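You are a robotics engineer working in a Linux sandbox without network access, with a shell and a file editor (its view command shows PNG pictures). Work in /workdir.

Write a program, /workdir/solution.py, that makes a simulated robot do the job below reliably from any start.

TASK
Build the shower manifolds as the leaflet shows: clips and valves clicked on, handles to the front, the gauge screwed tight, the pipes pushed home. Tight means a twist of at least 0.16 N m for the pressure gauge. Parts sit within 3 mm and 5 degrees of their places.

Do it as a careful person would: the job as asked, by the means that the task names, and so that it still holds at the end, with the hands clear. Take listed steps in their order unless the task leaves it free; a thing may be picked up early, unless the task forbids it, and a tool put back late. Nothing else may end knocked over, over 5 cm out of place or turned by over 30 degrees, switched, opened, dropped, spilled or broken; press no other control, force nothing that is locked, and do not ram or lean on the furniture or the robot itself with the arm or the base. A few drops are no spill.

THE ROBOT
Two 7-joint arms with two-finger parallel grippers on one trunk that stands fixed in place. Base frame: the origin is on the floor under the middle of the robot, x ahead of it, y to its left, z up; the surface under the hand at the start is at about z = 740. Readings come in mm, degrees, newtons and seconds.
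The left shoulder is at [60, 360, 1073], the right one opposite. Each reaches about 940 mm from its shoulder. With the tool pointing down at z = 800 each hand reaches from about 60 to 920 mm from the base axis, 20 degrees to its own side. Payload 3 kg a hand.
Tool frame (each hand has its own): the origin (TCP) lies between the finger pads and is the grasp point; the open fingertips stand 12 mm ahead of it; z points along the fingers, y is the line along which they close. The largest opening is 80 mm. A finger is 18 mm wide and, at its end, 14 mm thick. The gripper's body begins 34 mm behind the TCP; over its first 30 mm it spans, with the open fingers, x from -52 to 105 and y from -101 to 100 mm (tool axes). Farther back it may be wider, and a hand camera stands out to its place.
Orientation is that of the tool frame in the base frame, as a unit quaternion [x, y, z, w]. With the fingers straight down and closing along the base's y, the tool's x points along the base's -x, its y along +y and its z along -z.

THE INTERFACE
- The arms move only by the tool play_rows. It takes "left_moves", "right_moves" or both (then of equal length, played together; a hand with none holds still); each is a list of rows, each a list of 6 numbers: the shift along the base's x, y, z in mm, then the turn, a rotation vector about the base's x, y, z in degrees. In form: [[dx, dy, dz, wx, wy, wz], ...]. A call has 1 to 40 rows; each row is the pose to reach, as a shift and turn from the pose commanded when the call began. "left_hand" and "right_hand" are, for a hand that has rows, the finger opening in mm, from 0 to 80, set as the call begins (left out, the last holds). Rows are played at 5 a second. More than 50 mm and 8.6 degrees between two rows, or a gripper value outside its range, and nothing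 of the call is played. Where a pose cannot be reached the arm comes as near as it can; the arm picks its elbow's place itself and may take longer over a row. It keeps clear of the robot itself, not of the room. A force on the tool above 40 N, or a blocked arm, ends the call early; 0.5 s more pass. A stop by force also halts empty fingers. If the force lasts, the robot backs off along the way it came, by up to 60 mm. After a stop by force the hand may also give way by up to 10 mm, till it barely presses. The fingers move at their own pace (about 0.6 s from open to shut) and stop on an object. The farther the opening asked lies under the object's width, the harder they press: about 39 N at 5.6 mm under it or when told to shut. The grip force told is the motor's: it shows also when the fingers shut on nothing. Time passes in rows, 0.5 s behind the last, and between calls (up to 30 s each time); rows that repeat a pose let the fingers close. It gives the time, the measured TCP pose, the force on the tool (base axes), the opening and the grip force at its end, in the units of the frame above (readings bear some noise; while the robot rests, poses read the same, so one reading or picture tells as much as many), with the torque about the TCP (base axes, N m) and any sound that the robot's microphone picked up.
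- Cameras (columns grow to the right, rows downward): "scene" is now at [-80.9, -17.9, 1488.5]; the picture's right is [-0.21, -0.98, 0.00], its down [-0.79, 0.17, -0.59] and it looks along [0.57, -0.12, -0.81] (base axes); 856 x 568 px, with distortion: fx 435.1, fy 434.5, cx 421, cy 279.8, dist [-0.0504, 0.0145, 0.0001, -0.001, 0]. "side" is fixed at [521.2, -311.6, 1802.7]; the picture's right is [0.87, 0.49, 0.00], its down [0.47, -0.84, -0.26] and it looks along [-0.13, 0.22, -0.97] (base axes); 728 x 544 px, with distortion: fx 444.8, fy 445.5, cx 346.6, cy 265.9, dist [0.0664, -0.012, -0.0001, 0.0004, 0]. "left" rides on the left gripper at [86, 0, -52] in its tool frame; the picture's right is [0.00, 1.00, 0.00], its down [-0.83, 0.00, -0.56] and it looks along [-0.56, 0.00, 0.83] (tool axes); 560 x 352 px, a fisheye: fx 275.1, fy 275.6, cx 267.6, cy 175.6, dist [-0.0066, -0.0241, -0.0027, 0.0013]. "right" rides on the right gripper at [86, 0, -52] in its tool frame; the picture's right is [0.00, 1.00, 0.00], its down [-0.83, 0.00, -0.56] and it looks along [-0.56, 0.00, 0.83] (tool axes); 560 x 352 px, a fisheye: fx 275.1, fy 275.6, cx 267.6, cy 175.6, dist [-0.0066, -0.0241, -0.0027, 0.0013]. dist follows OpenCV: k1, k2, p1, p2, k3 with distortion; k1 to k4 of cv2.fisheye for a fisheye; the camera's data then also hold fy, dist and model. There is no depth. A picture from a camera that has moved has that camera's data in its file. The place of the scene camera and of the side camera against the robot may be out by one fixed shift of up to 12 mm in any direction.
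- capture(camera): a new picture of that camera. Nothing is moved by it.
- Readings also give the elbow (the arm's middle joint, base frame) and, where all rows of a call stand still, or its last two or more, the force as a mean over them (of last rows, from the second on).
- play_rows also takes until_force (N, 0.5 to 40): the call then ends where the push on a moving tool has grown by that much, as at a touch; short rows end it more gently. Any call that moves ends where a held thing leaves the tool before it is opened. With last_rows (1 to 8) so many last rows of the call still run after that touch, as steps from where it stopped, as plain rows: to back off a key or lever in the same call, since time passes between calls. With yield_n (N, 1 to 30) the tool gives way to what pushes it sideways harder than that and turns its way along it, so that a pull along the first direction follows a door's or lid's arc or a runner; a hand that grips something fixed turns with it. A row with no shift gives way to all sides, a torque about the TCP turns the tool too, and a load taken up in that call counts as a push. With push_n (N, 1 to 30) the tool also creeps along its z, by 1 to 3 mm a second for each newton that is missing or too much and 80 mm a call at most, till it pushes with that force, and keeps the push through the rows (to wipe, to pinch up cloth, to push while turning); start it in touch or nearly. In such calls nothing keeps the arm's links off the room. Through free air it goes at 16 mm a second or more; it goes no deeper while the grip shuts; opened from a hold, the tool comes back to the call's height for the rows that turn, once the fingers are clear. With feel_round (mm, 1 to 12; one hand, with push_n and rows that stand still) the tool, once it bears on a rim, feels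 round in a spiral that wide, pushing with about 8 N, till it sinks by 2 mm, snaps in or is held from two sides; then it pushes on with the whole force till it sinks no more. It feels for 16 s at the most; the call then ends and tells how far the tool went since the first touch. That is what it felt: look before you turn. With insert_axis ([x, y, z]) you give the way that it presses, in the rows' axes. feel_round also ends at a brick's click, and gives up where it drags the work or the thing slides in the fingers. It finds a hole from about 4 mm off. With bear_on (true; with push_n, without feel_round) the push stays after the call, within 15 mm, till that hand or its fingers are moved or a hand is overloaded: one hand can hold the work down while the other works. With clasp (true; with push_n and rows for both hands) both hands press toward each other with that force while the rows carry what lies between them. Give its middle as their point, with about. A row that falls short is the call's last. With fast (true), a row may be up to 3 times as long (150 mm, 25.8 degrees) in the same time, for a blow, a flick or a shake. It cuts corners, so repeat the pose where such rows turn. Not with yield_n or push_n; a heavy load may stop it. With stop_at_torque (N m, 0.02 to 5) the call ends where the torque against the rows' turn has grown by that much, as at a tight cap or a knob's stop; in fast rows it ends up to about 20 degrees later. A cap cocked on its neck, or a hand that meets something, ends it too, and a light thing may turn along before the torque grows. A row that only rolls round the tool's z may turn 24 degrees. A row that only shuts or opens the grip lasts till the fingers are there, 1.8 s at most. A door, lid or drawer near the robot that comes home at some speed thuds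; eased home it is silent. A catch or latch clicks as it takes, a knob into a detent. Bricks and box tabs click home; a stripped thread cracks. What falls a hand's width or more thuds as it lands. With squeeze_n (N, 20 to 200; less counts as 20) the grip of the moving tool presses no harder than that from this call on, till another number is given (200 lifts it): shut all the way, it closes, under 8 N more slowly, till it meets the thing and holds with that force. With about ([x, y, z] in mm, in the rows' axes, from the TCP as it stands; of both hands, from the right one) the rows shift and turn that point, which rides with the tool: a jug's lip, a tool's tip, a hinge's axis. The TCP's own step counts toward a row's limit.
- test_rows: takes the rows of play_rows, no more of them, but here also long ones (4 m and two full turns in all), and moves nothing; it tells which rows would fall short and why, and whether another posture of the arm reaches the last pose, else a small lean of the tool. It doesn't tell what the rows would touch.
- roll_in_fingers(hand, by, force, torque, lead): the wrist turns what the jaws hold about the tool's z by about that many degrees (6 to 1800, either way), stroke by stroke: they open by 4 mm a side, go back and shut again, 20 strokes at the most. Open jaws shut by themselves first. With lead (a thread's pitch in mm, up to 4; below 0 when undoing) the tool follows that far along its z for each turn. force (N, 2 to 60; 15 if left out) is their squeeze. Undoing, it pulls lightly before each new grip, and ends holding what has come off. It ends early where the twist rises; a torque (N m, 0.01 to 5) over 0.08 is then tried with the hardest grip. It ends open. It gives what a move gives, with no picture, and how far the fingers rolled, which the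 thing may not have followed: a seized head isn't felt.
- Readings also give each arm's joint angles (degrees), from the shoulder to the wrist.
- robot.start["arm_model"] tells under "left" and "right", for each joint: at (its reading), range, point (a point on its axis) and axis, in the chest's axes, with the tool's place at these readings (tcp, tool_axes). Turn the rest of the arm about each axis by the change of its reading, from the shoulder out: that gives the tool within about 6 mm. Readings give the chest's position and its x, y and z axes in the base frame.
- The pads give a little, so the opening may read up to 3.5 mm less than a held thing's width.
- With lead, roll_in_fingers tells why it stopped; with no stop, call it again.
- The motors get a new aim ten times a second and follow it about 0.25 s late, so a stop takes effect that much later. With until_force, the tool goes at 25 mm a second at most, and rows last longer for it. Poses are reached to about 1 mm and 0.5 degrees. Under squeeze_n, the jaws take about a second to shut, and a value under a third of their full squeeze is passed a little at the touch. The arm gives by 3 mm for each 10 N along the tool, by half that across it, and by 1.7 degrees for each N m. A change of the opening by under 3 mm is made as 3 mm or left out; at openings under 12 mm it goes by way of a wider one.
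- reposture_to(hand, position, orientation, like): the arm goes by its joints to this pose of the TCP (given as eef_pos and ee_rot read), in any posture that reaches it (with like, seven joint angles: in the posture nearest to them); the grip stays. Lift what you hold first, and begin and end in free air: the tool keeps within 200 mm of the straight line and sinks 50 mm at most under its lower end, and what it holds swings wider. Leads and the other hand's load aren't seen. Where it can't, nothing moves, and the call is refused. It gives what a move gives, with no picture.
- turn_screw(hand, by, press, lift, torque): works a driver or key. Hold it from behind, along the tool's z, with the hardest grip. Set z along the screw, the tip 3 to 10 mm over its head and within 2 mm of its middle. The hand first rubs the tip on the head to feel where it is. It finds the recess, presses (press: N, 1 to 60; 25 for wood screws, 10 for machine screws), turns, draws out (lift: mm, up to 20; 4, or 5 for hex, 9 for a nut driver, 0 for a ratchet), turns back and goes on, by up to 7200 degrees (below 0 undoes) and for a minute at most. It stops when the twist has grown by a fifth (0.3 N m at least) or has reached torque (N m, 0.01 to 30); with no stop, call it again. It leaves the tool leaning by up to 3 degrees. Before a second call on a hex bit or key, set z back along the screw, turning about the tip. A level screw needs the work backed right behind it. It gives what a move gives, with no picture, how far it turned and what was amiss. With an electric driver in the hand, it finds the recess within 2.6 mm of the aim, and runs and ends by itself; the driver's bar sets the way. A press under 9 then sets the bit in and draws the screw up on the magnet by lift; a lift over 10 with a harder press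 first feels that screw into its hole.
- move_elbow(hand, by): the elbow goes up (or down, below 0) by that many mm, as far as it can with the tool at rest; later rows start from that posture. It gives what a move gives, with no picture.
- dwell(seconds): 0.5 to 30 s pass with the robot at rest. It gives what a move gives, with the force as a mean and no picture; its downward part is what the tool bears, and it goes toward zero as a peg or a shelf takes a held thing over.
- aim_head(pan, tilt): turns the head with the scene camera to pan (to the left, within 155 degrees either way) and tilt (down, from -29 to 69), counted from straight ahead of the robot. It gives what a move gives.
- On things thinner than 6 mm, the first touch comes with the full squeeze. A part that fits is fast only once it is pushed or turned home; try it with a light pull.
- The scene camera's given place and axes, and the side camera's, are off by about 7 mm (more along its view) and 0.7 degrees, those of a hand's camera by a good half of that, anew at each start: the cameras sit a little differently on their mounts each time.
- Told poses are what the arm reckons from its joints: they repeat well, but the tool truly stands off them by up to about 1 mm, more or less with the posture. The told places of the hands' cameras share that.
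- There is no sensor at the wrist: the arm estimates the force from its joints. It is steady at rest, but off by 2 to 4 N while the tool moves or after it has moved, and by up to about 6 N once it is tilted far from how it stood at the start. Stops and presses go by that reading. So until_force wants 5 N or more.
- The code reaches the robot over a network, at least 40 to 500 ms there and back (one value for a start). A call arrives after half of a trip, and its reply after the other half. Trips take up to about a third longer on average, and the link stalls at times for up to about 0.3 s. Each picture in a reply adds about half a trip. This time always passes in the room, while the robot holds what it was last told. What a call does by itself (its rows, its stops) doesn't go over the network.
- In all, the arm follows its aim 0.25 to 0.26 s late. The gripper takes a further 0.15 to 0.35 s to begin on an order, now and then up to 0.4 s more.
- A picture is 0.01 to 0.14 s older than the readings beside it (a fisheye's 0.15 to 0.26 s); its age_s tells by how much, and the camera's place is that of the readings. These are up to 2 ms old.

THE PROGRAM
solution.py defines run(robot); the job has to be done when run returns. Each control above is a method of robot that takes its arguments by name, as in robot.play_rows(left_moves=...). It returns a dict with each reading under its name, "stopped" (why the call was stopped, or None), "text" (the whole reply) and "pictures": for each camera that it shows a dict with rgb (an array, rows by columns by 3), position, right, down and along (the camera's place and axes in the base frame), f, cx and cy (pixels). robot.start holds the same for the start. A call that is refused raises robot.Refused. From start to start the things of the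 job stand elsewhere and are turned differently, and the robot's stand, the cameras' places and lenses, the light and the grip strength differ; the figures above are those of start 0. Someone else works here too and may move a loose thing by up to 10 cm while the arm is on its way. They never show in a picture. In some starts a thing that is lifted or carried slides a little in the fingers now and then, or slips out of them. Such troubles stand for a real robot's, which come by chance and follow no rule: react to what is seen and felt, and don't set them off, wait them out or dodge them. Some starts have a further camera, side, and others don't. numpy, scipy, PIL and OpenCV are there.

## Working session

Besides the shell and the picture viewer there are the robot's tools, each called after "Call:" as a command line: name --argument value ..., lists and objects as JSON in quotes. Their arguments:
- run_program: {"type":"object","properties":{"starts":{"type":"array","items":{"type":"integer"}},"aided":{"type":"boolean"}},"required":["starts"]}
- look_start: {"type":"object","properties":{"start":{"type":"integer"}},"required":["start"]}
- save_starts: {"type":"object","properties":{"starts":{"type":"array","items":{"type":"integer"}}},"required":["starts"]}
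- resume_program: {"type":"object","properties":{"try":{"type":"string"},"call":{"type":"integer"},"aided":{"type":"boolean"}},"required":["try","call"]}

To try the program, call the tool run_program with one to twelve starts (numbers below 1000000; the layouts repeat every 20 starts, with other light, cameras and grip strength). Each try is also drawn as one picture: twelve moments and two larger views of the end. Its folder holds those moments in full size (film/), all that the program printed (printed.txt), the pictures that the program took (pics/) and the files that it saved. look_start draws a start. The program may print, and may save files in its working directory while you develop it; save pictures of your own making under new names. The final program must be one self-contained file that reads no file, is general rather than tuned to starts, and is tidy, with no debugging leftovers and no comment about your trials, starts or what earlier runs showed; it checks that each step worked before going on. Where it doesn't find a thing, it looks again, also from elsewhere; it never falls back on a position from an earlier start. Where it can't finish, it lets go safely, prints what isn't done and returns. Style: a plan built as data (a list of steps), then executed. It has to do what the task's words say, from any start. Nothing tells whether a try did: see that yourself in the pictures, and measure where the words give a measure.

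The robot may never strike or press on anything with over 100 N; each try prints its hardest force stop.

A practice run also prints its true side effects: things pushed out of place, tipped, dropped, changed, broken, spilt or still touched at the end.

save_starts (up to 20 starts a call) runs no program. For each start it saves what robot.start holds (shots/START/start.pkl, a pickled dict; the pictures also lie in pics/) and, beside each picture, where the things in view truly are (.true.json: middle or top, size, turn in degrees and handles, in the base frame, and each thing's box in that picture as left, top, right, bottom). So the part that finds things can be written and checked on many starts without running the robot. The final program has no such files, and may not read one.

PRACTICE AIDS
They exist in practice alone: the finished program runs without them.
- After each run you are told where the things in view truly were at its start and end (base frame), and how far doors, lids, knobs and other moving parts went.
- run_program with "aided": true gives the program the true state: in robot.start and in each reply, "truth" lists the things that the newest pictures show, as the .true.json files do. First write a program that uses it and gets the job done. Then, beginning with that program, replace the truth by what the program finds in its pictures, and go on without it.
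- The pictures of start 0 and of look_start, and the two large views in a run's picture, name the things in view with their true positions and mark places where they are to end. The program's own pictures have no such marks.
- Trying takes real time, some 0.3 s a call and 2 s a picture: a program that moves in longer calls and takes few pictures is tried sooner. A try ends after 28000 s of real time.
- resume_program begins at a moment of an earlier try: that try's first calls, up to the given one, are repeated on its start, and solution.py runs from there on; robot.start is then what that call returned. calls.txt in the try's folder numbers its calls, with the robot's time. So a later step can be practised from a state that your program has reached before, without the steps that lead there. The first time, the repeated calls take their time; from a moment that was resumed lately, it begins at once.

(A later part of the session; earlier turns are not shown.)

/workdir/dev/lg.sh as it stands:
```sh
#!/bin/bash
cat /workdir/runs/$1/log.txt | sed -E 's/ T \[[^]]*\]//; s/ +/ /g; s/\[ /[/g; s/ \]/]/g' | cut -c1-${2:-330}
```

Call:
resume_program --try "011_start10" --call 233 --aided true

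```text
start 10: the program ran to its end; ended at 842 s after 207 calls; force stops 0; side effects: none; picture: runs/012_start10/film.png
truly, at the start (base frame, mm): hot manifold middle [544.0, 229.0, 785.0], turned 1.0 degrees; red pipe tail middle [646.0, -423.0, 797.0], turned -93.0 degrees; red pipe tail middle [643.0, -498.0, 797.0], turned -93.0 degrees; cold manifold middle [546.0, 148.0, 785.0], turned 1.0 degrees; blue pipe tail middle [571.0, -420.0, 797.0], turned -93.0 degrees; blue pipe tail middle [568.0, -495.0, 797.0], turned -93.0 degrees; blue pipe tail middle [564.0, -570.0, 797.0], turned -93.0 degrees; red push-fit valve middle [489.0, -416.0, 784.0], turned -93.0 degrees; red push-fit valve middle [485.0, -491.0, 784.0], turned -93.0 degrees; blue push-fit valve middle [409.0, -412.0, 784.0], turned -93.0 degrees; blue push-fit valve middle [405.0, -487.0, 784.0], turned -93.0 degrees; blue push-fit valve middle [402.0, -562.0, 784.0], turned -93.0 degrees; saddle clip middle [433.0, 69.0, 767.0], turned -89.0 degrees; saddle clip middle [513.0, 71.0, 767.0], turned -89.0 degrees; saddle clip middle [593.0, 72.0, 767.0], turned -89.0 degrees; saddle clip middle [673.0, 74.0, 767.0], turned -89.0 degrees
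truly, at the end (base frame, mm): hot manifold middle [605.0, -140.0, 784.0], turned -90.0 degrees; red pipe tail middle [606.0, -106.0, 876.0], turned -90.0 degrees; red pipe tail middle [606.0, -161.0, 876.0], turned -91.0 degrees; cold manifold middle [496.0, -140.0, 784.0], turned -90.0 degrees; blue pipe tail middle [495.0, -106.0, 876.0], turned -92.0 degrees; blue pipe tail middle [496.0, -160.0, 876.0], turned -91.0 degrees; blue pipe tail middle [497.0, -215.0, 876.0], turned -91.0 degrees; red push-fit valve middle [598.0, -106.0, 821.0], turned -90.0 degrees; red push-fit valve middle [598.0, -161.0, 821.0], turned -89.0 degrees; blue push-fit valve middle [488.0, -105.0, 821.0], turned -91.0 degrees; blue push-fit valve middle [488.0, -160.0, 821.0], turned -91.0 degrees; blue push-fit valve middle [488.0, -215.0, 821.0], turned -91.0 degrees; saddle clip middle [605.0, -68.0, 777.0], turned -90.0 degrees; saddle clip middle [605.0, -252.0, 777.0], turned 90.0 degrees; saddle clip middle [495.0, -252.0, 778.0], turned -90.0 degrees; saddle clip middle [495.0, -68.0, 777.0], turned -90.0 degrees
```

```bash
cd /workdir; grep -v picture runs/012_start10/log.txt | sed -E 's/ +/ /g; s/\[ /[/g; s/ \]/]/g; s/ q \[[^]]*\]//; s/ g [0-9.]+//' | cut -c1-250 | sed -n '1,/checkpoint v0/p'; dev/lg.sh 012_start10 400 | grep -v picture | sed -E 's/ q \[[^]]*\]//; s/ g [0-9.]+//' | sed -n '/checkpoint v0/,$p' 
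```

```text
 [477.7] R at [606. -214.8 938.4] ypr [0. 0.1 70.] err [0. 0. 0.] F [-0.6 1.2 1.8] T [-0.17, -0.15, -0.05] op 69.6 {'reposture': array([15., 13., -0., 123., -0., 44., -55.])} 
 [479.3] R at [605.9 -215.2 863.4] ypr [0. 0.1 70.] err [0. -0.3 0.1] F [0.9 1.2 0.7] T [-0.17, 0.06, -0.04] op 62.6 {'right_hand': 63.0} 
 [482.4] R at [606.1 -214.1 828.1] ypr [0. 0.1 70.] err [0.2 0.9 -0.1] F [0.5 -0.2 0.1] T [0.04, -0.04, 0.02] op 62.6 {'until_force': 9} 
 [484.6] R at [605.9 -215. 828.3] ypr [0.1 -0.4 70.] err [0. 0. 0.1] F [0.1 -0.9 0.2] T [0.09, 0.0, 0.03] op 49.2 {'right_hand': 0.0} 
 [486.1] R at [605.9 -215. 828.3] ypr [0.1 -0.4 70.] err [0. 0. 0.1] F [-0.1 -1. 0.2] T [0.11, 0.0, 0.02] op 49.2 
 [487.7] R at [605.9 -215. 828.3] ypr [0.1 -0.5 68.] err [0. 0. 0.1] F [0.1 0.2 1.3] T [-0.16, -0.05, 0.04] op 49.2 
 [489.4] R at [605.9 -215. 828.3] ypr [0. -0.5 65.9] err [0. 0. 0.1] F [-1.8 0.2 1.] T [-0.01, -0.33, 0.1] op 49.2 
 [490.9] R at [605.9 -215. 828.3] ypr [0. -0.5 64.1] err [0. 0. 0.1] F [-1.1 1.6 0.9] T [-0.17, -0.21, 0.07] op 49.2 
 [492.4] R at [605.9 -215. 828.3] ypr [0.1 -0.5 69.9] err [0. 0. 0.1] F [0.1 0.5 -0.2] T [0.09, -0.01, -0.07] op 49.2 
 [494.1] R at [605.8 -215. 828.4] ypr [0. -0.4 79.8] err [-0.1 0. 0.2] F [0.3 1.8 0.2] T [-0.23, -0.06, 0.02] op 49.2 
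 [496.0] R at [605.7 -214.9 828.6] ypr [0.1 -0.4 109.9] err [-0.2 0.1 0.4] F [-0.3 -0.8 1.4] T [0.0, -0.17, -0.03] op 49.2 
 [497.6] R at [605.7 -214.9 828.5] ypr [0.1 -0.4 100.1] err [-0.2 0.1 0.3] F [-0. -0.2 1.1] T [0.06, -0.07, -0.16] op 49.2 
 [499.1] R at [605.8 -214.9 828.5] ypr [0.1 -0.4 89.8] err [-0.1 0.1 0.3] F [-0.7 0.6 0.5] T [-0.2, -0.2, 0.01] op 49.2 
 [500.7] R at [605.8 -214.9 828.4] ypr [0.1 -0.5 79.8] err [-0.1 0.1 0.2] F [0.5 1.4 -0.8] T [-0.13, -0.1, 0.0] op 49.2 
 [502.2] R at [605.9 -214.9 828.4] ypr [0.1 -0.5 74.9] err [0. 0.1 0.2] F [0.3 1. 0.4] T [0.11, 0.01, 0.06] op 49.2 
 [503.9] R at [605.9 -214.9 828.4] ypr [0.1 -0.5 70.] err [0. 0.1 0.2] F [-0.2 -0.1 0.1] T [0.03, -0.01, -0.03] op 49.2 
 [505.5] R at [605.9 -214.9 828.3] ypr [0. -0.5 64.7] err [0. 0.1 0.1] F [-1. 1.3 -0.3] T [0.02, -0.18, 0.02] op 49.2 
 [507.0] R at [605.9 -214.9 828.3] ypr [0. -0.5 60.1] err [0. 0.1 0.1] F [0.3 0.4 -0.7] T [0.04, -0.14, -0.09] op 49.2 
 [508.6] R at [605.9 -214.9 828.3] ypr [0. -0.5 54.8] err [0. 0.1 0.1] F [0.6 0.7 0.6] T [0.09, -0.16, -0.03] op 49.2 
 [510.1] R at [605.9 -214.9 828.3] ypr [0. -0.5 49.8] err [0. 0.1 0.1] F [0.2 0.4 0.7] T [0.0, -0.14, -0.07] op 49.2 
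 [511.7] R at [605.9 -215. 828.2] ypr [0. -0.5 44.9] err [0. 0. -0.] F [1.6 0.1 0.5] T [-0.02, 0.12, 0.01] op 49.2 
 [513.2] R at [606. -215. 828.2] ypr [-0.1 -0.5 40.] err [0.1 0. -0.] F [1. 0.6 0.3] T [-0.12, 0.12, 0.11] op 49.2 
 [514.8] R at [606. -215. 828.1] ypr [0. -0.5 30.1] err [0.1 0. -0.1] F [-0.2 1.4 -0.4] T [-0.21, -0.08, 0.02] op 49.2 
 [516.4] R at [606. -215. 828.1] ypr [0. -0.5 20.] err [0.1 0. -0.1] F [-0.4 0.9 0.] T [-0.28, -0.06, 0.07] op 49.2 
 [518.1] R at [606. -215.1 828.] ypr [-0.1 -0.5 10.1] err [0.1 -0.1 -0.2] F [0.5 0.4 -0.3] T [-0.13, 0.06, 0.15] op 49.2 
 [519.6] R at [606. -215.1 828.] ypr [-0.1 -0.3 -0.3] err [0.1 -0.1 -0.2] F [-0.2 1. -0.] T [-0.16, -0.05, -0.03] op 49.2 
 [521.1] R at [606. -215.2 827.9] ypr [-0.1 -0.3 -10.1] err [0.1 -0.2 -0.3] F [0.6 0.1 0.1] T [-0.19, -0.05, -0.05] op 49.2 
 [522.8] R at [606. -215.2 828.] ypr [-0.1 -0.3 -10.1] err [0.1 -0.2 -0.2] F [0.8 0. -0.2] T [-0.21, -0.04, -0.01] op 66.2 {'right_hand': 66.0} 
 [524.5] R at [605.7 -214.8 873.4] ypr [-0.1 -0.3 -10.1] err [-0.2 0.2 0.2] F [0.9 0.4 -0.6] T [-0.21, 0.06, 0.16] op 66.2 
 [528.5] R at [496.7 -416.4 841.2] ypr [0.1 -0.2 12.1] err [-0. -0.2 -0.2] F [1.2 1.3 -0.2] T [-0.31, 0.08, -0.1] op 38.2 {'right_hand': 38.4} 
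 pick red valve 0.84 [-0.1 0.4 -0.1] [-0.2 -0.4 1.3]
 [531.8] R at [497.6 -415.7 809.2] ypr [0.2 -0.6 13.3] err [1.1 0. -0.2] F [-0.5 0.1 0.2] T [0.03, -0.09, 0.1] op 38.2 {'until_force': 9} 
 [533.4] R at [496.3 -415.5 809.3] ypr [0.2 -0.6 13.3] err [-0.2 0.2 -0.1] F [-0.2 0.2 0.5] T [0.06, -0.06, 0.17] op 25.7 {'right_hand': 0.0} 
 [535.3] R at [497.2 -416. 841.5] ypr [0.2 -0.6 13.3] err [0.7 -0.3 0.1] F [0. -0.4 0.2] T [-0.01, -0.14, -0.15] op 25.7 
 [539.3] R at [606.8 -104.8 876.8] ypr [0.5 -0.5 14.9] err [0.8 0.3 0.2] F [0.4 1.3 -1.3] T [-0.03, 0.06, -0.12] op 25.7 
 grip 0.7 [-0.6 -0.2 -0.3 0.1 -0. 0.4] [0.3 0.1 0.3 0.1 0.2 0.4]
 base 0.76 225 [0.4 -0.2 0. 0.1] [0.2 0.1 0.2 0.1]
target [605.7 -105.2 846.3]
 [542.7] R at [606. -105.4 860.4] ypr [0.6 0. 15.4] err [0.2 -0.2 15.1] F [-0.7 1.8 0.3] T [-0.12, -0.09, -0.09] op 25.7 {'until_force': 6} stopped in row 9 (right hand): FORCE 
 [544.3] R at [605.9 -105.5 859.8] ypr [0.6 0.1 15.4] err [-0.1 -0.1 0.9] F [-1.3 0.7 2.7] T [-0.07, -0.02, -0.1] op 25.7 
 [545.8] R at [606. -105.3 859.1] ypr [0.6 0.1 15.4] err [0. 0.1 1.7] F [-1.4 0.1 4.5] T [-0.07, 0.08, -0.11] op 25.7 
 [547.4] R at [605.8 -105.2 856.1] ypr [0.6 0.1 15.4] err [-0.2 0.2 0.2] F [-1.1 0.1 4.] T [-0.15, 0.01, -0.13] op 25.7 
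 [549.0] R at [605.8 -105.3 855.1] ypr [0.6 0.1 15.4] err [-0.2 0.1 0.7] F [-0.8 -0.3 3.3] T [-0.16, 0.03, -0.2] op 25.7 
 [550.6] R at [606.2 -105.3 853.6] ypr [0.6 0.1 15.4] err [0.2 0.1 0.7] F [-0.1 0. 3.] T [-0.21, 0.06, -0.14] op 25.7 
 [552.1] R at [606.2 -105.3 853.1] ypr [0.5 0.1 15.4] err [0.2 0.1 1.7] F [-0.2 -0.2 3.8] T [-0.22, 0.1, -0.15] op 25.7 
 [553.8] R at [606.2 -105.4 852.8] ypr [0.5 0.1 15.4] err [0.2 0. 2.9] F [-1.3 -0.6 5.8] T [-0.24, 0.1, -0.16] op 25.7 
 [555.3] R at [606.2 -105.3 852.1] ypr [0.5 0.1 15.4] err [0.2 0.1 3.7] F [-2.7 -1.6 9.6] T [-0.23, 0.11, -0.16] op 25.7 
 [556.9] R at [606.2 -105.2 851.7] ypr [0.5 0. 15.4] err [0. 0.1 1.1] F [-1.5 -1.6 11.2] T [-0.31, 0.05, -0.11] op 25.7 
 [558.5] R at [606.5 -104.8 851.2] ypr [0.3 -0.1 15.4] err [0.3 0.5 2.1] F [-2.3 -1.7 13.5] T [-0.28, 0.03, -0.12] op 25.7 
 [560.0] R at [606.5 -104.9 851.] ypr [0.5 -0.2 15.4] err [0.3 0.4 3.4] F [-1.8 -0.8 15.2] T [-0.23, 0.04, -0.15] op 25.7 
 [561.5] R at [606.4 -105.1 850.6] ypr [0.5 -0.2 15.4] err [-0.1 -0.2 1.1] F [-2.1 -1.1 16.8] T [-0.24, 0.05, -0.14] op 25.7 
 [563.1] R at [606.6 -105. 850.2] ypr [0.5 -0.1 15.4] err [0.1 -0.1 2.2] F [-2.9 -1.7 19.1] T [-0.26, 0.11, -0.12] op 25.7 
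 [564.6] R at [606.5 -105. 846.3] ypr [0.5 -0.3 15.5] err [0. -0.1 -0.2] F [-2. -0.3 14.2] T [-0.25, -0.13, -0.06] op 25.7 ['heard: snap']
 [566.8] R at [606.4 -105. 846.3] ypr [0.5 -0.5 15.5] err [-0.1 -0.1 -0.2] F [0.2 1.1 0.8] T [-0.2, -0.11, -0.08] op 35.8 {'right_hand': 35.4} 
 [568.4] R at [605.5 -105.2 883.7] ypr [0.2 0.1 15.5] err [-1. -0.3 -7.8] F [0.5 0.4 0.2] T [0.04, -0.04, 0.05] op 35.8 
mounted red valve 0.8 [-0.2 -0.4 1.8] [-0.1 -0.2 0.8]
 truth red push-fit valve [598.0, -106.0, 821.0] -90.0 1 mine-truth [0.4 0.4 1.3] 
 [573.5] R at [494. -491.6 841.5] ypr [0.5 -0.3 -33.5] err [0.3 -0.5 -0.2] F [1.2 0.5 0.3] T [-0.09, -0.04, -0.02] op 38.6 {'right_hand': 38.4} 
 pick red valve 0.85 [-0.1 0.6 -0.5] [-0.5 -0.2 -0.2]
 [576.9] R at [493.1 -490.3 809.5] ypr [-0.1 -0.2 -33.5] err [-0.4 0. 0.1] F [-1.1 1. 0.4] T [-0.28, -0.21, 0.04] op 38.6 {'until_force': 9} 
 [578.6] R at [493.1 -490.3 809.5] ypr [-0.2 -0.2 -33.5] err [-0.4 0. 0.1] F [-1.2 1. 0.4] T [-0.29, -0.21, 0.03] op 25.0 {'right_hand': 0.0} 
 [580.4] R at [493.5 -490.1 841.1] ypr [-0.1 -0.2 -33.5] err [-0. 0.2 -0.3] F [0.1 0.8 0.2] T [-0.06, -0.16, -0.12] op 25.0 
 [584.6] R at [605.9 -159.7 876.7] ypr [0.3 -0.2 -30.4] err [0. 0.4 0.3] F [-0.7 0.8 0.4] T [-0.12, -0.19, -0.02] op 25.0 
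 grip 0.82 [-0.8 -0. 0.4 0. -0.1 0.1] [0.3 0.1 0.3 0.1 0.2 0.4]
 base 0.69 163 [0.3 -0.2 -0. 0.2] [0.2 0.1 0.2 0.1]
target [605.5 -159.9 846.8]
 [588.2] R at [605.8 -160.3 858.4] ypr [0.2 -0.2 -29.9] err [0.3 -0.4 12.6] F [-0.6 0.8 -2.6] T [-0.17, -0.26, -0.04] op 25.0 {'until_force': 6} stopped in row 9 (right hand): FORCE 
 [591.1] R at [606.1 -160. 846.2] ypr [0.1 -0.1 -29.8] err [0.3 0.3 -12.2] F [-4.9 -0.8 13.9] T [-0.55, -0.08, -0.11] op 25.0 {'push_n': 22} ['heard: snap']
 [592.9] R at [606.2 -159.6 846.4] ypr [0.3 -0.1 -29.8] err [0.1 0.4 0.2] F [-0.8 2.9 0.7] T [-0.28, -0.35, -0.16] op 35.8 {'right_hand': 35.4} 
 [594.5] R at [605.3 -160.4 881.] ypr [0.2 0. -29.8] err [-0.8 -0.4 -10.2] F [0.4 0.2 0.2] T [-0.16, 0.0, 0.03] op 36.0 
mounted red valve 0.78 [0.2 -0.2 -0.4] [-0.2 -0.1 0.4]
 truth red push-fit valve [598.0, -161.0, 821.0] -89.0 0 mine-truth [0.8 0.8 -1.] 
 [598.9] R at [417.5 -413.4 841.8] ypr [0.7 0.1 26.8] err [0.5 -0.5 -0.1] F [-1.4 -0.3 0.] T [-0.02, -0.28, -0.04] op 38.9 {'right_hand': 38.4} 
 pick blue valve 0.81 [-0. 0.4 -0.1] [-0.3 -0.3 1.6]
 [602.3] R at [416.4 -411.8 810.6] ypr [0.2 -0.6 28.6] err [-0.4 0.6 0.7] F [0.8 2.1 0.4] T [-0.31, 0.1, 0.03] op 38.9 {'until_force': 9} 
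 [603.9] R at [416.3 -411.8 810.6] ypr [0.2 -0.6 28.6] err [-0.5 0.6 0.7] F [0.8 2. 0.5] T [-0.25, 0.14, 0.04] op 24.7 {'right_hand': 0.0} 
 [605.7] R at [416.1 -412. 842.4] ypr [0. -0.6 28.6] err [-0.7 0.4 0.5] F [-0.1 0.6 -0.3] T [-0.05, -0.11, -0.02] op 24.7 
 [609.6] R at [495.9 -103.2 877.6] ypr [0. -0.2 30.2] err [-0.4 0.3 1.1] F [-0.4 1.1 0.1] T [-0.16, -0.23, 0.04] op 24.7 
 grip 0.77 [-0.2 -0.2 0.8 0.1 -0.1 -0.3] [0.3 0.1 0.3 0.1 0.2 0.4]
 base 0.77 295 [-0.2 0.3 0. 0.] [0.1 0.1 0.2 0.1]
target [495.8 -103.2 847.4]
 [612.8] R at [497.1 -104.4 866.1] ypr [0.2 0. 29.9] err [-0.2 0.2 19.7] F [0.8 1.2 -0.6] T [-0.2, -0.13, 0.14] op 24.7 {'until_force': 6} stopped in row 7 (right hand): FORCE 
 [618.8] R at [496. -104. 847.7] ypr [0.3 -1. 29.5] err [-1.1 0.4 -18.4] F [0.2 1. 9.1] T [-0.08, -0.02, 0.17] op 24.7 {'push_n': 22, 'feel_round': 3} stopped in row 4 (right hand): it sank and bears again, or is held from two sides; the commanded po
0.21, 1.03, 9.11]
right_wrist_torque: [-0.08, -0.02, 0.17]
right_opening: 24.7
right_gripper_force: 38.1
right_joint angles: [37.1, 15.3, -6.4, 137.3, 3.8, 26.4, -1.9]
right_elbow: [195.1, -269.1, 1356.0]
right joints allow a turn about the tool's z of: [160.0, -250.0]
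the right tool went since the first touch: [-1.0, -0.2, -12.8]
chest position: [0.2, -0.0, 1073.1]
chest axes: [[1.0, 0.0, 0.0], [0.0, 1.0, 0.0], [0.0, 0.0, 1.0]]
head pan, tilt: [-15.7, 48.8]
heard: snap
stopped in row 4 (right hand): it sank and bears again, or is held from two sides; the commanded pose is now the measured one
 [620.2] R at [496. -104. 847.7] ypr [0.2 -1. 29.5] err [0. 0. 0.] F [0.3 1.3 1.1] T [-0.12, -0.02, 0.08] op 35.8 {'right_hand': 35.4} 
 [621.8] R at [496.7 -104. 892.6] ypr [0.2 -1. 29.5] err [0.7 0. -0.1] F [-0.5 0.3 0.6] T [-0.23, 0.04, 0.02] op 35.8 
mounted blue valve 0.84 [0.1 -0.9 -0.6] [-0.2 0.2 -0.6]
 truth blue push-fit valve [488.0, -105.0, 821.0] -91.0 1 mine-truth [1.2 0.9 -1.1] 
 [626.6] R at [413.1 -487. 842.] ypr [-8.7 22.6 41.4] err [-0.5 0.5 0.1] F [1.2 -0.2 -0.4] T [-0.18, 0.13, -0.12] op 38.9 {'right_hand': 38.4} 
 pick blue valve 0.86 [0.3 0.5 -0.] [-0.1 -0.1 0.8]
 [629.9] R at [414.1 -486.6 809.6] ypr [-9.1 22.6 42.7] err [0.2 0.3 -0.4] F [-0.4 -1.4 0.4] T [0.08, -0.26, 0.08] op 38.9 {'until_force': 9} 
 [631.4] R at [414.1 -486.5 809.8] ypr [-9. 22.7 42.7] err [0.2 0.4 -0.2] F [-0.4 -1.4 0.5] T [0.06, -0.24, 0.08] op 25.4 {'right_hand': 0.0} 
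 [633.3] R at [414.1 -486.9 841.4] ypr [-9.1 22.6 42.7] err [0.2 -0. -0.6] F [0.5 0.5 -0.8] T [0.0, -0.11, -0.02] op 25.4 
 [637.3] R at [496.3 -158.5 875.6] ypr [-9.4 22.7 44.5] err [-0. -0. -0.8] F [-0.5 0.7 -0.6] T [-0.19, -0.24, 0.05] op 25.4 
 grip 0.78 [-0.1 -0.1 0.8 0. -0.2 -0.1] [0.3 0.1 0.2 0.1 0.2 0.5]
 base 0.93 107 [0. -0.7 -0.1 -0.] [0.2 0.1 0.3 0.1]
target [496.4 -158.9 847.1]
 [640.7] R at [496.2 -159. 860.6] ypr [-9.2 22.9 44.5] err [-0.2 -0. 14.5] F [0. 0.6 1.6] T [-0.12, 0.14, -0.09] op 25.4 {'until_force': 6} stopped in row 8 (right hand): FORCE 
 [643.5] R at [497.8 -157.9 851.] ypr [-9.4 22.6 44.4] err [1.6 1.1 -9.6] F [-3.2 -2.4 14.9] T [-0.04, 0.05, 0.01] op 25.4 {'push_n': 22, 'insert_axis': [0, 0, -1]} 
 [645.8] R at [497.7 -157.9 851.3] ypr [-9.2 22.6 44.4] err [-0.1 0. 0.3] F [0.2 -0.5 1.4] T [0.04, -0.11, -0.02] op 35.5 {'right_hand': 35.4} 
 [647.4] R at [496.7 -158.9 888.8] ypr [-9.2 22.6 44.4] err [-1.1 -1. -7.2] F [-0.2 -1. 0.2] T [0.08, -0.19, -0.23] op 35.5 
mounted blue valve 0.79 [-0.2 -0.5 4.1] [-0.3 0.4 0.3]
 truth blue push-fit valve [488.0, -160.0, 826.0] -91.0 0 mine-truth [1. 1.2 -1.4] 
 [652.3] R at [410.9 -562.4 840.4] ypr [0. 0.3 27.7] err [0.3 0.1 -1.1] F [-0.7 -0.9 0.9] T [0.18, -0.23, 0.12] op 38.4 {'right_hand': 38.4} 
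 pick blue valve 0.85 [-0.2 -0. -0.2] [-0.1 -0.5 0.7]
 [655.6] R at [409.9 -562. 809.5] ypr [-0.1 -0.6 28.5] err [-0.2 0.4 0.] F [-0.1 0.7 0.7] T [-0.16, -0.04, -0.09] op 38.4 {'until_force': 9} 
 [657.1] R at [409.9 -561.9 809.5] ypr [-0.1 -0.6 28.5] err [-0.2 0.5 0.] F [-0.3 0.9 0.9] T [-0.19, -0.05, -0.06] op 25.0 {'right_hand': 0.0} 
 [658.8] R at [410.1 -562.2 841.7] ypr [-0.1 -0.6 28.5] err [0. 0.2 0.2] F [0.4 1.6 -2.] T [-0.21, -0.18, -0.17] op 25.0 
 [662.5] R at [496.2 -212.3 876.8] ypr [0.1 -0.5 30.1] err [-0.1 1.2 0.4] F [-0.6 1.3 -1.8] T [-0.33, -0.12, -0.16] op 25.0 
 grip 0.82 [-0.2 -0. 0.1 0. 0. -0.1] [0.3 0.1 0.3 0.1 0.2 0.4]
 base 0.78 96 [0.5 -0.8 -0. 0.] [0.2 0.2 0.3 0.1]
target [496.6 -214.4 846.5]
 [665.8] R at [496.7 -214.4 861.3] ypr [-0.1 0.2 30.1] err [0.1 -0.1 15.8] F [0.3 1.8 -0.4] T [-0.33, -0.1, 0.08] op 25.0 {'until_force': 6} stopped in row 7 (right hand): FORCE 
 [670.1] R at [496.9 -214.3 846.7] ypr [0.3 -0.5 30.] err [0.3 0. 9.2] F [1. -0.4 1.4] T [0.02, 0.02, 0.21] op 25.0 {'until_force': 24} stopped in row 16 (right hand): FORCE ['heard: snap']
 [671.7] R at [497. -214.3 846.7] ypr [0.2 0. 30.] err [0.1 0. 0.] F [0.1 0.5 0.8] T [-0.04, -0.02, 0.19] op 36.0 {'right_hand': 35.4} 
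 [673.2] R at [496.5 -214.9 891.6] ypr [0.2 0. 30.] err [-0.4 -0.6 -0.1] F [-0.5 0.2 0.4] T [-0.17, -0.1, 0.04] op 36.0 
mounted blue valve 0.86 [-0.1 -1.2 -0.3] [-0.4 0.4 0.4]
 truth blue push-fit valve [488.0, -215.0, 821.0] -91.0 1 mine-truth [1.2 0.6 -0.8] 
 [677.1] R at [646.7 -422.3 868.1] ypr [0.2 -0.1 30.1] err [0.1 0.2 -0.6] F [2. -0.5 0.4] T [0.25, 0.3, 0.07] op 28.8 {'right_hand': 28.5} 
 pick red pipe 1.0 [-0.1 -0.2 0.3] [-0. 0. -0.]
 [680.7] R at [646.4 -423.2 831.] ypr [0.2 -0.1 30.1] err [-0. -0.5 0.1] F [0.1 0.9 0.6] T [-0.14, 0.21, 0.04] op 28.8 {'until_force': 9} 
 [682.3] R at [646.3 -423.1 830.9] ypr [0.1 -0.1 29.7] err [-0.1 -0.4 0.] F [0.2 1.1 0.7] T [-0.16, 0.18, 0.03] op 15.1 {'right_hand': 0.0} 
 [684.1] R at [646.3 -423.2 863.2] ypr [0.1 -0.1 29.7] err [-0.1 -0.5 0.3] F [-0.1 0.6 -0.4] T [0.0, -0.03, -0.07] op 15.1 
 [688.2] R at [605.6 -105.4 942.4] ypr [0.1 -0.5 30.7] err [0.4 0.2 0.1] F [-0.3 0.5 0.6] T [0.01, -0.27, -0.12] op 15.1 
 grip 0.88 [0.2 -0.2 0. 0. -0.1 0.] [0.4 0.1 0.2 0.1 0.2 0.5]
 base 0.86 101 [0.5 -0.6 0. -0.] [0.2 0.2 0.3 0.1]
target [605.9 -106. 912.4]
 [692.3] R at [605.4 -105.7 911.8] ypr [0.1 -0.5 30.7] err [-0.5 0.3 0.4] F [-0.2 0.8 0.4] T [0.14, -0.34, -0.03] op 15.1 {'until_force': 6} 
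 [693.9] R at [605.9 -106. 910.4] ypr [0. -0.5 30.7] err [-0. 0. 0.5] F [0.3 0.3 0.3] T [0.18, -0.27, -0.1] op 15.1 
 [695.4] R at [606.1 -105.9 910.3] ypr [0.1 -0.5 30.7] err [0.2 0.1 1.9] F [0.1 0.1 4.1] T [0.12, -0.19, -0.12] op 15.1 
 [696.9] R at [606.4 -106. 910.2] ypr [0.2 -0.3 30.7] err [0.5 0. 3.3] F [-0.2 0.6 6.] T [0.19, -0.16, -0.11] op 15.1 
 [698.5] R at [606.3 -105.8 910.1] ypr [0.1 -0.3 30.7] err [-0.1 0.2 1.4] F [-0.5 -0.3 9.5] T [0.1, -0.04, -0.14] op 15.1 
 [700.0] R at [606.3 -105.4 909.9] ypr [0.1 -0.5 30.6] err [-0.1 0.6 2.7] F [-1.5 -0.3 11.6] T [0.03, -0.26, -0.18] op 15.1 
 [701.6] R at [606.3 -105.3 909.9] ypr [0.1 -0.6 30.6] err [-0.1 0.7 4.2] F [-1.4 -0.2 13.4] T [0.03, -0.28, -0.19] op 15.1 
 [703.2] R at [606.4 -105.2 909.9] ypr [0.1 -0.6 30.6] err [0.1 0.1 1.5] F [-2.3 -0.7 17.] T [0.02, -0.24, -0.2] op 15.1 
 [704.8] R at [606.7 -105. 909.9] ypr [0.2 -0.7 30.6] err [0.4 0.3 3.] F [-2.8 -1. 19.1] T [0.03, -0.24, -0.21] op 15.1 
 [706.5] R at [607.4 -104.7 909.9] ypr [0.2 -0.8 30.6] err [0.7 0.3 1.5] F [-3.6 -0.7 22.3] T [-0.09, -0.25, -0.21] op 15.1 
 [708.1] R at [607.7 -104.7 909.9] ypr [0.2 -0.9 30.7] err [1. 0.3 3.] F [-4. 0.1 24.1] T [-0.03, -0.26, -0.19] op 15.1 
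 [709.7] R at [607.6 -104.7 909.8] ypr [0.3 -1. 30.7] err [-0.1 0. 1.4] F [-3.1 -0.4 27.3] T [-0.06, -0.3, -0.21] op 15.1 
 [711.2] R at [607.7 -104.6 909.8] ypr [0.2 -1.2 30.6] err [0. 0.1 2.9] F [-3.5 -0.7 29.5] T [-0.06, -0.32, -0.2] op 15.1 
 [712.9] R at [608. -104.2 909.6] ypr [0.2 -1.2 30.6] err [0.3 0.5 4.2] F [-3.1 -0.7 30.8] T [-0.05, -0.29, -0.2] op 15.1 
 [714.9] R at [608.6 -104.4 908.4] ypr [0.3 -1. 30.7] err [0.6 -0.2 -1.2] F [0.2 0.7 0.5] T [-0.12, -0.33, -0.22] op 25.2 {'right_hand': 25.5} 
 [716.4] R at [605.5 -106.4 937.2] ypr [0.1 -0.5 30.7] err [-2.5 -2.2 -17.4] F [-0.9 1.6 1.8] T [-0.11, -0.3, -0.12] op 25.2 
mounted red pipe 0.99 [0.1 -0.3 -1.3] [-0.1 -0.1 -0.]
 truth red pipe tail [606.0, -106.0, 876.0] -90.0 0 mine-truth [-0.6 0.2 2.] 
 [721.5] R at [643.5 -497.4 869.1] ypr [-0.1 -0.1 30.1] err [0.3 -0. 0.1] F [0.4 -0.8 -0.3] T [-0.13, -0.03, -0.13] op 28.3 {'right_hand': 28.5} 
 pick red pipe 0.98 [-0.3 -0.3 0.2] [-0.1 -0.1 -0.]
 [725.2] R at [642.3 -497.1 830.9] ypr [-0.1 -0.1 30.] err [-0.5 0.6 -0.3] F [-0.4 0.2 0.] T [-0.15, 0.06, -0.06] op 28.3 {'until_force': 9} 
 [726.8] R at [642.4 -497.1 831.] ypr [-0.1 -0.1 30.] err [-0.4 0.6 -0.2] F [-0.3 0.2 -0.1] T [-0.16, 0.05, -0.06] op 15.1 {'right_hand': 0.0} 
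 [728.5] R at [642.5 -497.3 863.] ypr [-0.1 -0.1 30.1] err [-0.3 0.4 -0.2] F [0.1 0.2 0.5] T [-0.09, 0.05, 0.06] op 15.1 
 [732.8] R at [605.4 -160. 940.1] ypr [0. -0.3 30.4] err [-0.4 0.2 0.1] F [0.1 1. 0.1] T [-0.21, 0.0, 0.04] op 15.1 
 grip 0.91 [0.1 -0.3 0.2 0.2 -0.1 0.] [0.4 0.1 0.2 0.1 0.2 0.5]
 base 0.82 88 [0.3 -0.5 0. 0.] [0.2 0.2 0.3 0.1]
target [606.1 -160.4 910.3]
 [735.6] R at [606.2 -159.9 930.6] ypr [0. -0.3 30.4] err [0.1 0.4 21.3] F [-0.6 -0.3 0.3] T [-0.07, -0.07, 0.18] op 15.1 {'until_force': 6} stopped in row 6 (right hand): FORCE 
 [738.4] R at [607.8 -159.4 909.9] ypr [0.1 -0.6 30.3] err [1.6 0.5 -20.7] F [-2. -0.8 11.6] T [-0.2, 0.15, -0.03] op 15.1 {'push_n': 22} 
 [740.6] R at [608.6 -159.6 910.2] ypr [0.1 -0.6 30.4] err [0.8 -0.2 0.3] F [-0.6 1.1 1.2] T [-0.35, 0.03, -0.01] op 25.2 {'right_hand': 25.5} 
 [742.2] R at [606.3 -160.3 944.6] ypr [-0.1 -0.1 30.4] err [-1.5 -0.9 -10.3] F [0.6 0.7 0.7] T [0.02, -0.09, 0.07] op 25.2 
mounted red pipe 0.99 [0.5 -0.5 0.9] [-0. -0.4 -0.]
 truth red pipe tail [606.0, -161.0, 876.0] -91.0 1 mine-truth [0.1 0.3 1.9] 
 [746.8] R at [571.9 -419.5 868.1] ypr [0. -0.2 30.] err [0.1 -0.5 -0.4] F [0.3 -0.4 0.] T [0.12, 0.04, 0.06] op 28.3 {'right_hand': 28.5} 
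 pick blue pipe 1.0 [-0.2 -0.4 0.1] [-0.1 -0.1 -0.]
 [750.4] R at [571.7 -419.2 830.4] ypr [0.1 -0.2 30.] err [0.1 0.2 -0.2] F [-0.3 -1.1 -0.3] T [0.22, -0.03, 0.07] op 28.3 {'until_force': 9} 
 [752.0] R at [571.6 -419.2 830.4] ypr [0.1 -0.2 30.] err [0. 0.2 -0.2] F [-0.3 -1.1 -0.2] T [0.21, -0.06, 0.06] op 15.1 {'right_hand': 0.0} 
 [753.8] R at [571.7 -418.8 863.] ypr [0. -0.2 30.] err [0.1 0.6 0.4] F [0.7 0.9 0.8] T [0.15, -0.12, 0.0] op 15.1 
 [758.0] R at [496.9 -103.1 939.9] ypr [0. 0.1 29.7] err [-0.1 0.9 0.] F [0.5 -0.2 0.7] T [-0.18, -0.01, -0.04] op 15.1 
 grip 0.98 [0.4 -0.1 -0.1 0. 0. -0.] [0.4 0.1 0.2 0.1 0.2 0.5]
 base 0.92 97 [-0. -0.4 -0. 0.] [0.2 0.1 0.3 0.1]
target [497.2 -104.1 909.8]
 [760.9] R at [498.9 -105.9 931.4] ypr [-0.1 0.1 29.2] err [0.2 -0.3 22.6] F [0.6 0.7 0.5] T [-0.16, -0.09, -0.17] op 15.1 {'until_force': 6} stopped in row 6 (right hand): FORCE 
 [766.2] R at [496.7 -104.3 909.4] ypr [0.1 0.2 29.1] err [-2.2 1.6 -22.] F [-0.5 0.1 8.1] T [-0.22, -0.08, -0.1] op 15.1 {'push_n': 22, 'feel_round': 3} stopped in row 4 (right hand): it sank and bears again, or is held from two sides; the commanded
orce: [-0.52, 0.13, 8.12]
right_wrist_torque: [-0.22, -0.08, -0.1]
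right_opening: 15.1
right_gripper_force: 37.5
right_joint angles: [32.8, 7.3, -2.5, 135.9, 0.8, 36.9, 0.5]
right_elbow: [165.1, -297.1, 1376.1]
right joints allow a turn about the tool's z of: [120.0, -210.0]
the right tool went since the first touch: [-2.6, 1.2, -22.0]
chest position: [-0.1, 0.1, 1073.1]
chest axes: [[1.0, 0.0, 0.0], [0.0, 1.0, -0.0001], [0.0, 0.0001, 1.0]]
head pan, tilt: [-15.7, 48.8]
stopped in row 4 (right hand): it sank and bears again, or is held from two sides; the commanded pose is now the measured one
 [767.7] R at [496.6 -104.4 909.3] ypr [0.1 0.1 29.1] err [-0.1 -0.1 -0.1] F [0. 1.3 1.6] T [-0.21, -0.13, -0.08] op 25.2 {'right_hand': 25.5} 
 [769.3] R at [496.8 -104.8 954.2] ypr [0.1 0.1 29.1] err [0.1 -0.5 -0.2] F [0.1 0. 0.8] T [0.01, -0.05, -0.03] op 25.2 
mounted blue pipe 0.96 [0.6 0.1 -0.7] [0.7 -1.1 -0.]
 truth blue pipe tail [495.0, -106.0, 876.0] -92.0 0 mine-truth [1.5 1.5 0.1] 
 [774.3] R at [568.6 -494.4 868.7] ypr [0.2 -0.2 30.] err [0.1 -0.5 0.2] F [0.2 -0.2 1.7] T [-0.05, -0.05, 0.04] op 28.3 {'right_hand': 28.5} 
 pick blue pipe 1.0 [-0.2 -0.2 0.2] [-0.1 -0.2 0.]
 [777.8] R at [568.4 -493.9 830.4] ypr [-0.3 0. 30.] err [0.1 0.2 -0.3] F [-0.5 0. 0.1] T [0.04, -0.05, -0.01] op 28.3 {'until_force': 9} 
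 [779.4] R at [568.4 -494. 830.3] ypr [-0.2 0. 30.] err [0.1 0.1 -0.4] F [-0.3 0. 0.1] T [0.03, -0.03, -0.01] op 15.1 {'right_hand': 0.0} 
 [781.2] R at [568.3 -493.7 862.3] ypr [-0.2 0. 30.] err [0. 0.4 -0.4] F [-0.8 0.5 -0.5] T [-0.16, -0.19, -0.13] op 15.1 
 [785.6] R at [497.3 -158. 944.7] ypr [-0.2 0.3 30.3] err [0.3 0.4 0.2] F [0. 0.1 -0.3] T [-0.25, -0.04, -0.03] op 15.1 
 grip 0.87 [0.2 -0.2 -0. 0. -0.1 0.] [0.4 0.1 0.2 0.1 0.2 0.5]
 base 0.87 91 [0.1 -0.9 0. 0.] [0.2 0.2 0.3 0.1]
target [497.2 -159. 914.5]
 [789.7] R at [497.3 -158.6 914.2] ypr [0. 0.7 30.7] err [0. 0.3 0.6] F [0.5 -0.4 1.6] T [-0.03, -0.09, 0.22] op 15.1 {'until_force': 6} 
 [792.5] R at [498.1 -158.3 909.4] ypr [0.1 0.5 30.7] err [0.8 0.6 -4.2] F [-1.7 -1. 18.2] T [-0.01, 0.07, 0.15] op 15.1 {'push_n': 22} ['heard: snap']
 [794.8] R at [498. -158.3 909.4] ypr [0.1 0.3 30.7] err [-0.1 0. -6.] F [0.3 -0.2 8.5] T [0.06, -0.12, 0.17] op 15.1 {'until_force': 6} 
 [797.0] R at [498.3 -158.4 909.3] ypr [0.1 0.3 30.7] err [0.3 -0.1 -0.1] F [-2. -0.3 20.9] T [0.02, 0.07, 0.15] op 15.1 {'push_n': 22} 
 [799.1] R at [498.2 -158.4 909.3] ypr [0.1 0.5 30.7] err [-0.1 0. 0.] F [-0.2 0.5 0.6] T [0.05, -0.05, 0.17] op 25.2 {'right_hand': 25.5} 
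 [800.7] R at [496.5 -159.3 944.4] ypr [-0.3 0.7 30.7] err [-1.8 -0.9 -9.9] F [-0.4 -0.1 0.7] T [-0.08, -0.07, 0.13] op 25.2 
mounted blue pipe 0.94 [0.5 -0.3 -3.8] [0.4 -0.7 -0.]
 truth blue pipe tail [496.0, -160.0, 876.0] -91.0 1 mine-truth [0.7 0.8 1.7] 
 [806.1] R at [565.7 -568.4 868.9] ypr [0.1 0. 30.] err [0.3 0.3 0.2] F [0.9 -0.1 1.] T [0.08, 0.04, -0.06] op 28.3 {'right_hand': 28.5} 
 pick blue pipe 0.98 [-0.5 -0.3 0.1] [-0. -0.2 0.]
 [809.9] R at [564.6 -569.5 830.9] ypr [-0.5 -0.2 30.] err [-0.1 -0.4 0.1] F [-0.9 0.4 -0.8] T [-0.09, -0.07, -0.04] op 28.3 {'until_force': 9} 
 [811.5] R at [564.6 -569.5 831.] ypr [-0.5 -0.2 30.] err [-0.1 -0.4 0.2] F [-0.9 0.5 -0.7] T [-0.09, -0.06, -0.06] op 15.1 {'right_hand': 0.0} 
 [813.3] R at [564.6 -569.2 862.4] ypr [-0.5 -0.2 30.] err [-0.1 -0.1 -0.4] F [0. 0.7 -0.6] T [-0.14, -0.09, -0.05] op 15.1 
 [817.7] R at [496.8 -214.1 941.] ypr [-0.5 0.5 30.2] err [-0.4 -0.3 0.9] F [0.2 -0.5 0.] T [-0.04, -0.09, -0.01] op 15.1 
 grip 0.9 [0.2 -0.2 0.1 -0. -0.1 -0.] [0.4 0.1 0.2 0.1 0.2 0.5]
 base 0.94 87 [-0.4 -0.5 -0. 0.] [0.2 0.1 0.3 0.1]
target [497. -214.1 910.2]
 [821.8] R at [497.4 -213.7 910.3] ypr [-0.5 0.5 30.7] err [0.4 0.3 1.] F [-1.3 -0.5 3.2] T [-0.03, -0.14, 0.09] op 15.1 {'until_force': 6} 
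 [824.7] R at [498.1 -213.2 909.8] ypr [-0.3 0.2 30.6] err [1.1 0.8 0.5] F [-3.6 -1.9 20.4] T [-0.01, -0.11, 0.07] op 15.1 {'push_n': 22} 
 [826.9] R at [497.8 -213.3 909.9] ypr [-0.3 0.2 30.7] err [-0.3 -0.1 0.1] F [0.5 -0.6 2.] T [-0.06, -0.01, 0.13] op 25.2 {'right_hand': 25.5} 
 [828.4] R at [497. -213.6 946.1] ypr [-0.1 0.6 30.6] err [-1.1 -0.4 -8.7] F [-0.7 -0.9 1.4] T [0.08, -0.06, -0.06] op 25.2 
mounted blue pipe 1.0 [0.4 -0.5 0.9] [0.1 -0.4 0.]
 truth blue pipe tail [497.0, -215.0, 876.0] -91.0 1 mine-truth [0.1 0.5 2.] 
 [831.7] R at [490.9 -158.6 980.] ypr [-0.3 -0.3 0.] err [0.2 0.2 0.2] F [-0.5 0.7 -0.5] T [-0.1, -0.22, -0.03] op 79.4 {'right_hand': 80.0} 
 [835.8] R at [514. -223.2 974.3] ypr [2.8 -4.6 60.] err [0.2 -0.2 0.3] F [-0.1 0.3 0.1] T [-0.14, -0.17, 0.04] op 79.4 {'right_hand': 80.0} 
 [841.2] R at [508.2 -116.8 980.] ypr [0. -0.1 -45.] err [-0.1 -0.6 0.1] F [-0.2 -0.3 0.3] T [0.08, -0.06, 0.04] op 79.4 {'right_hand': 80.0} 
```

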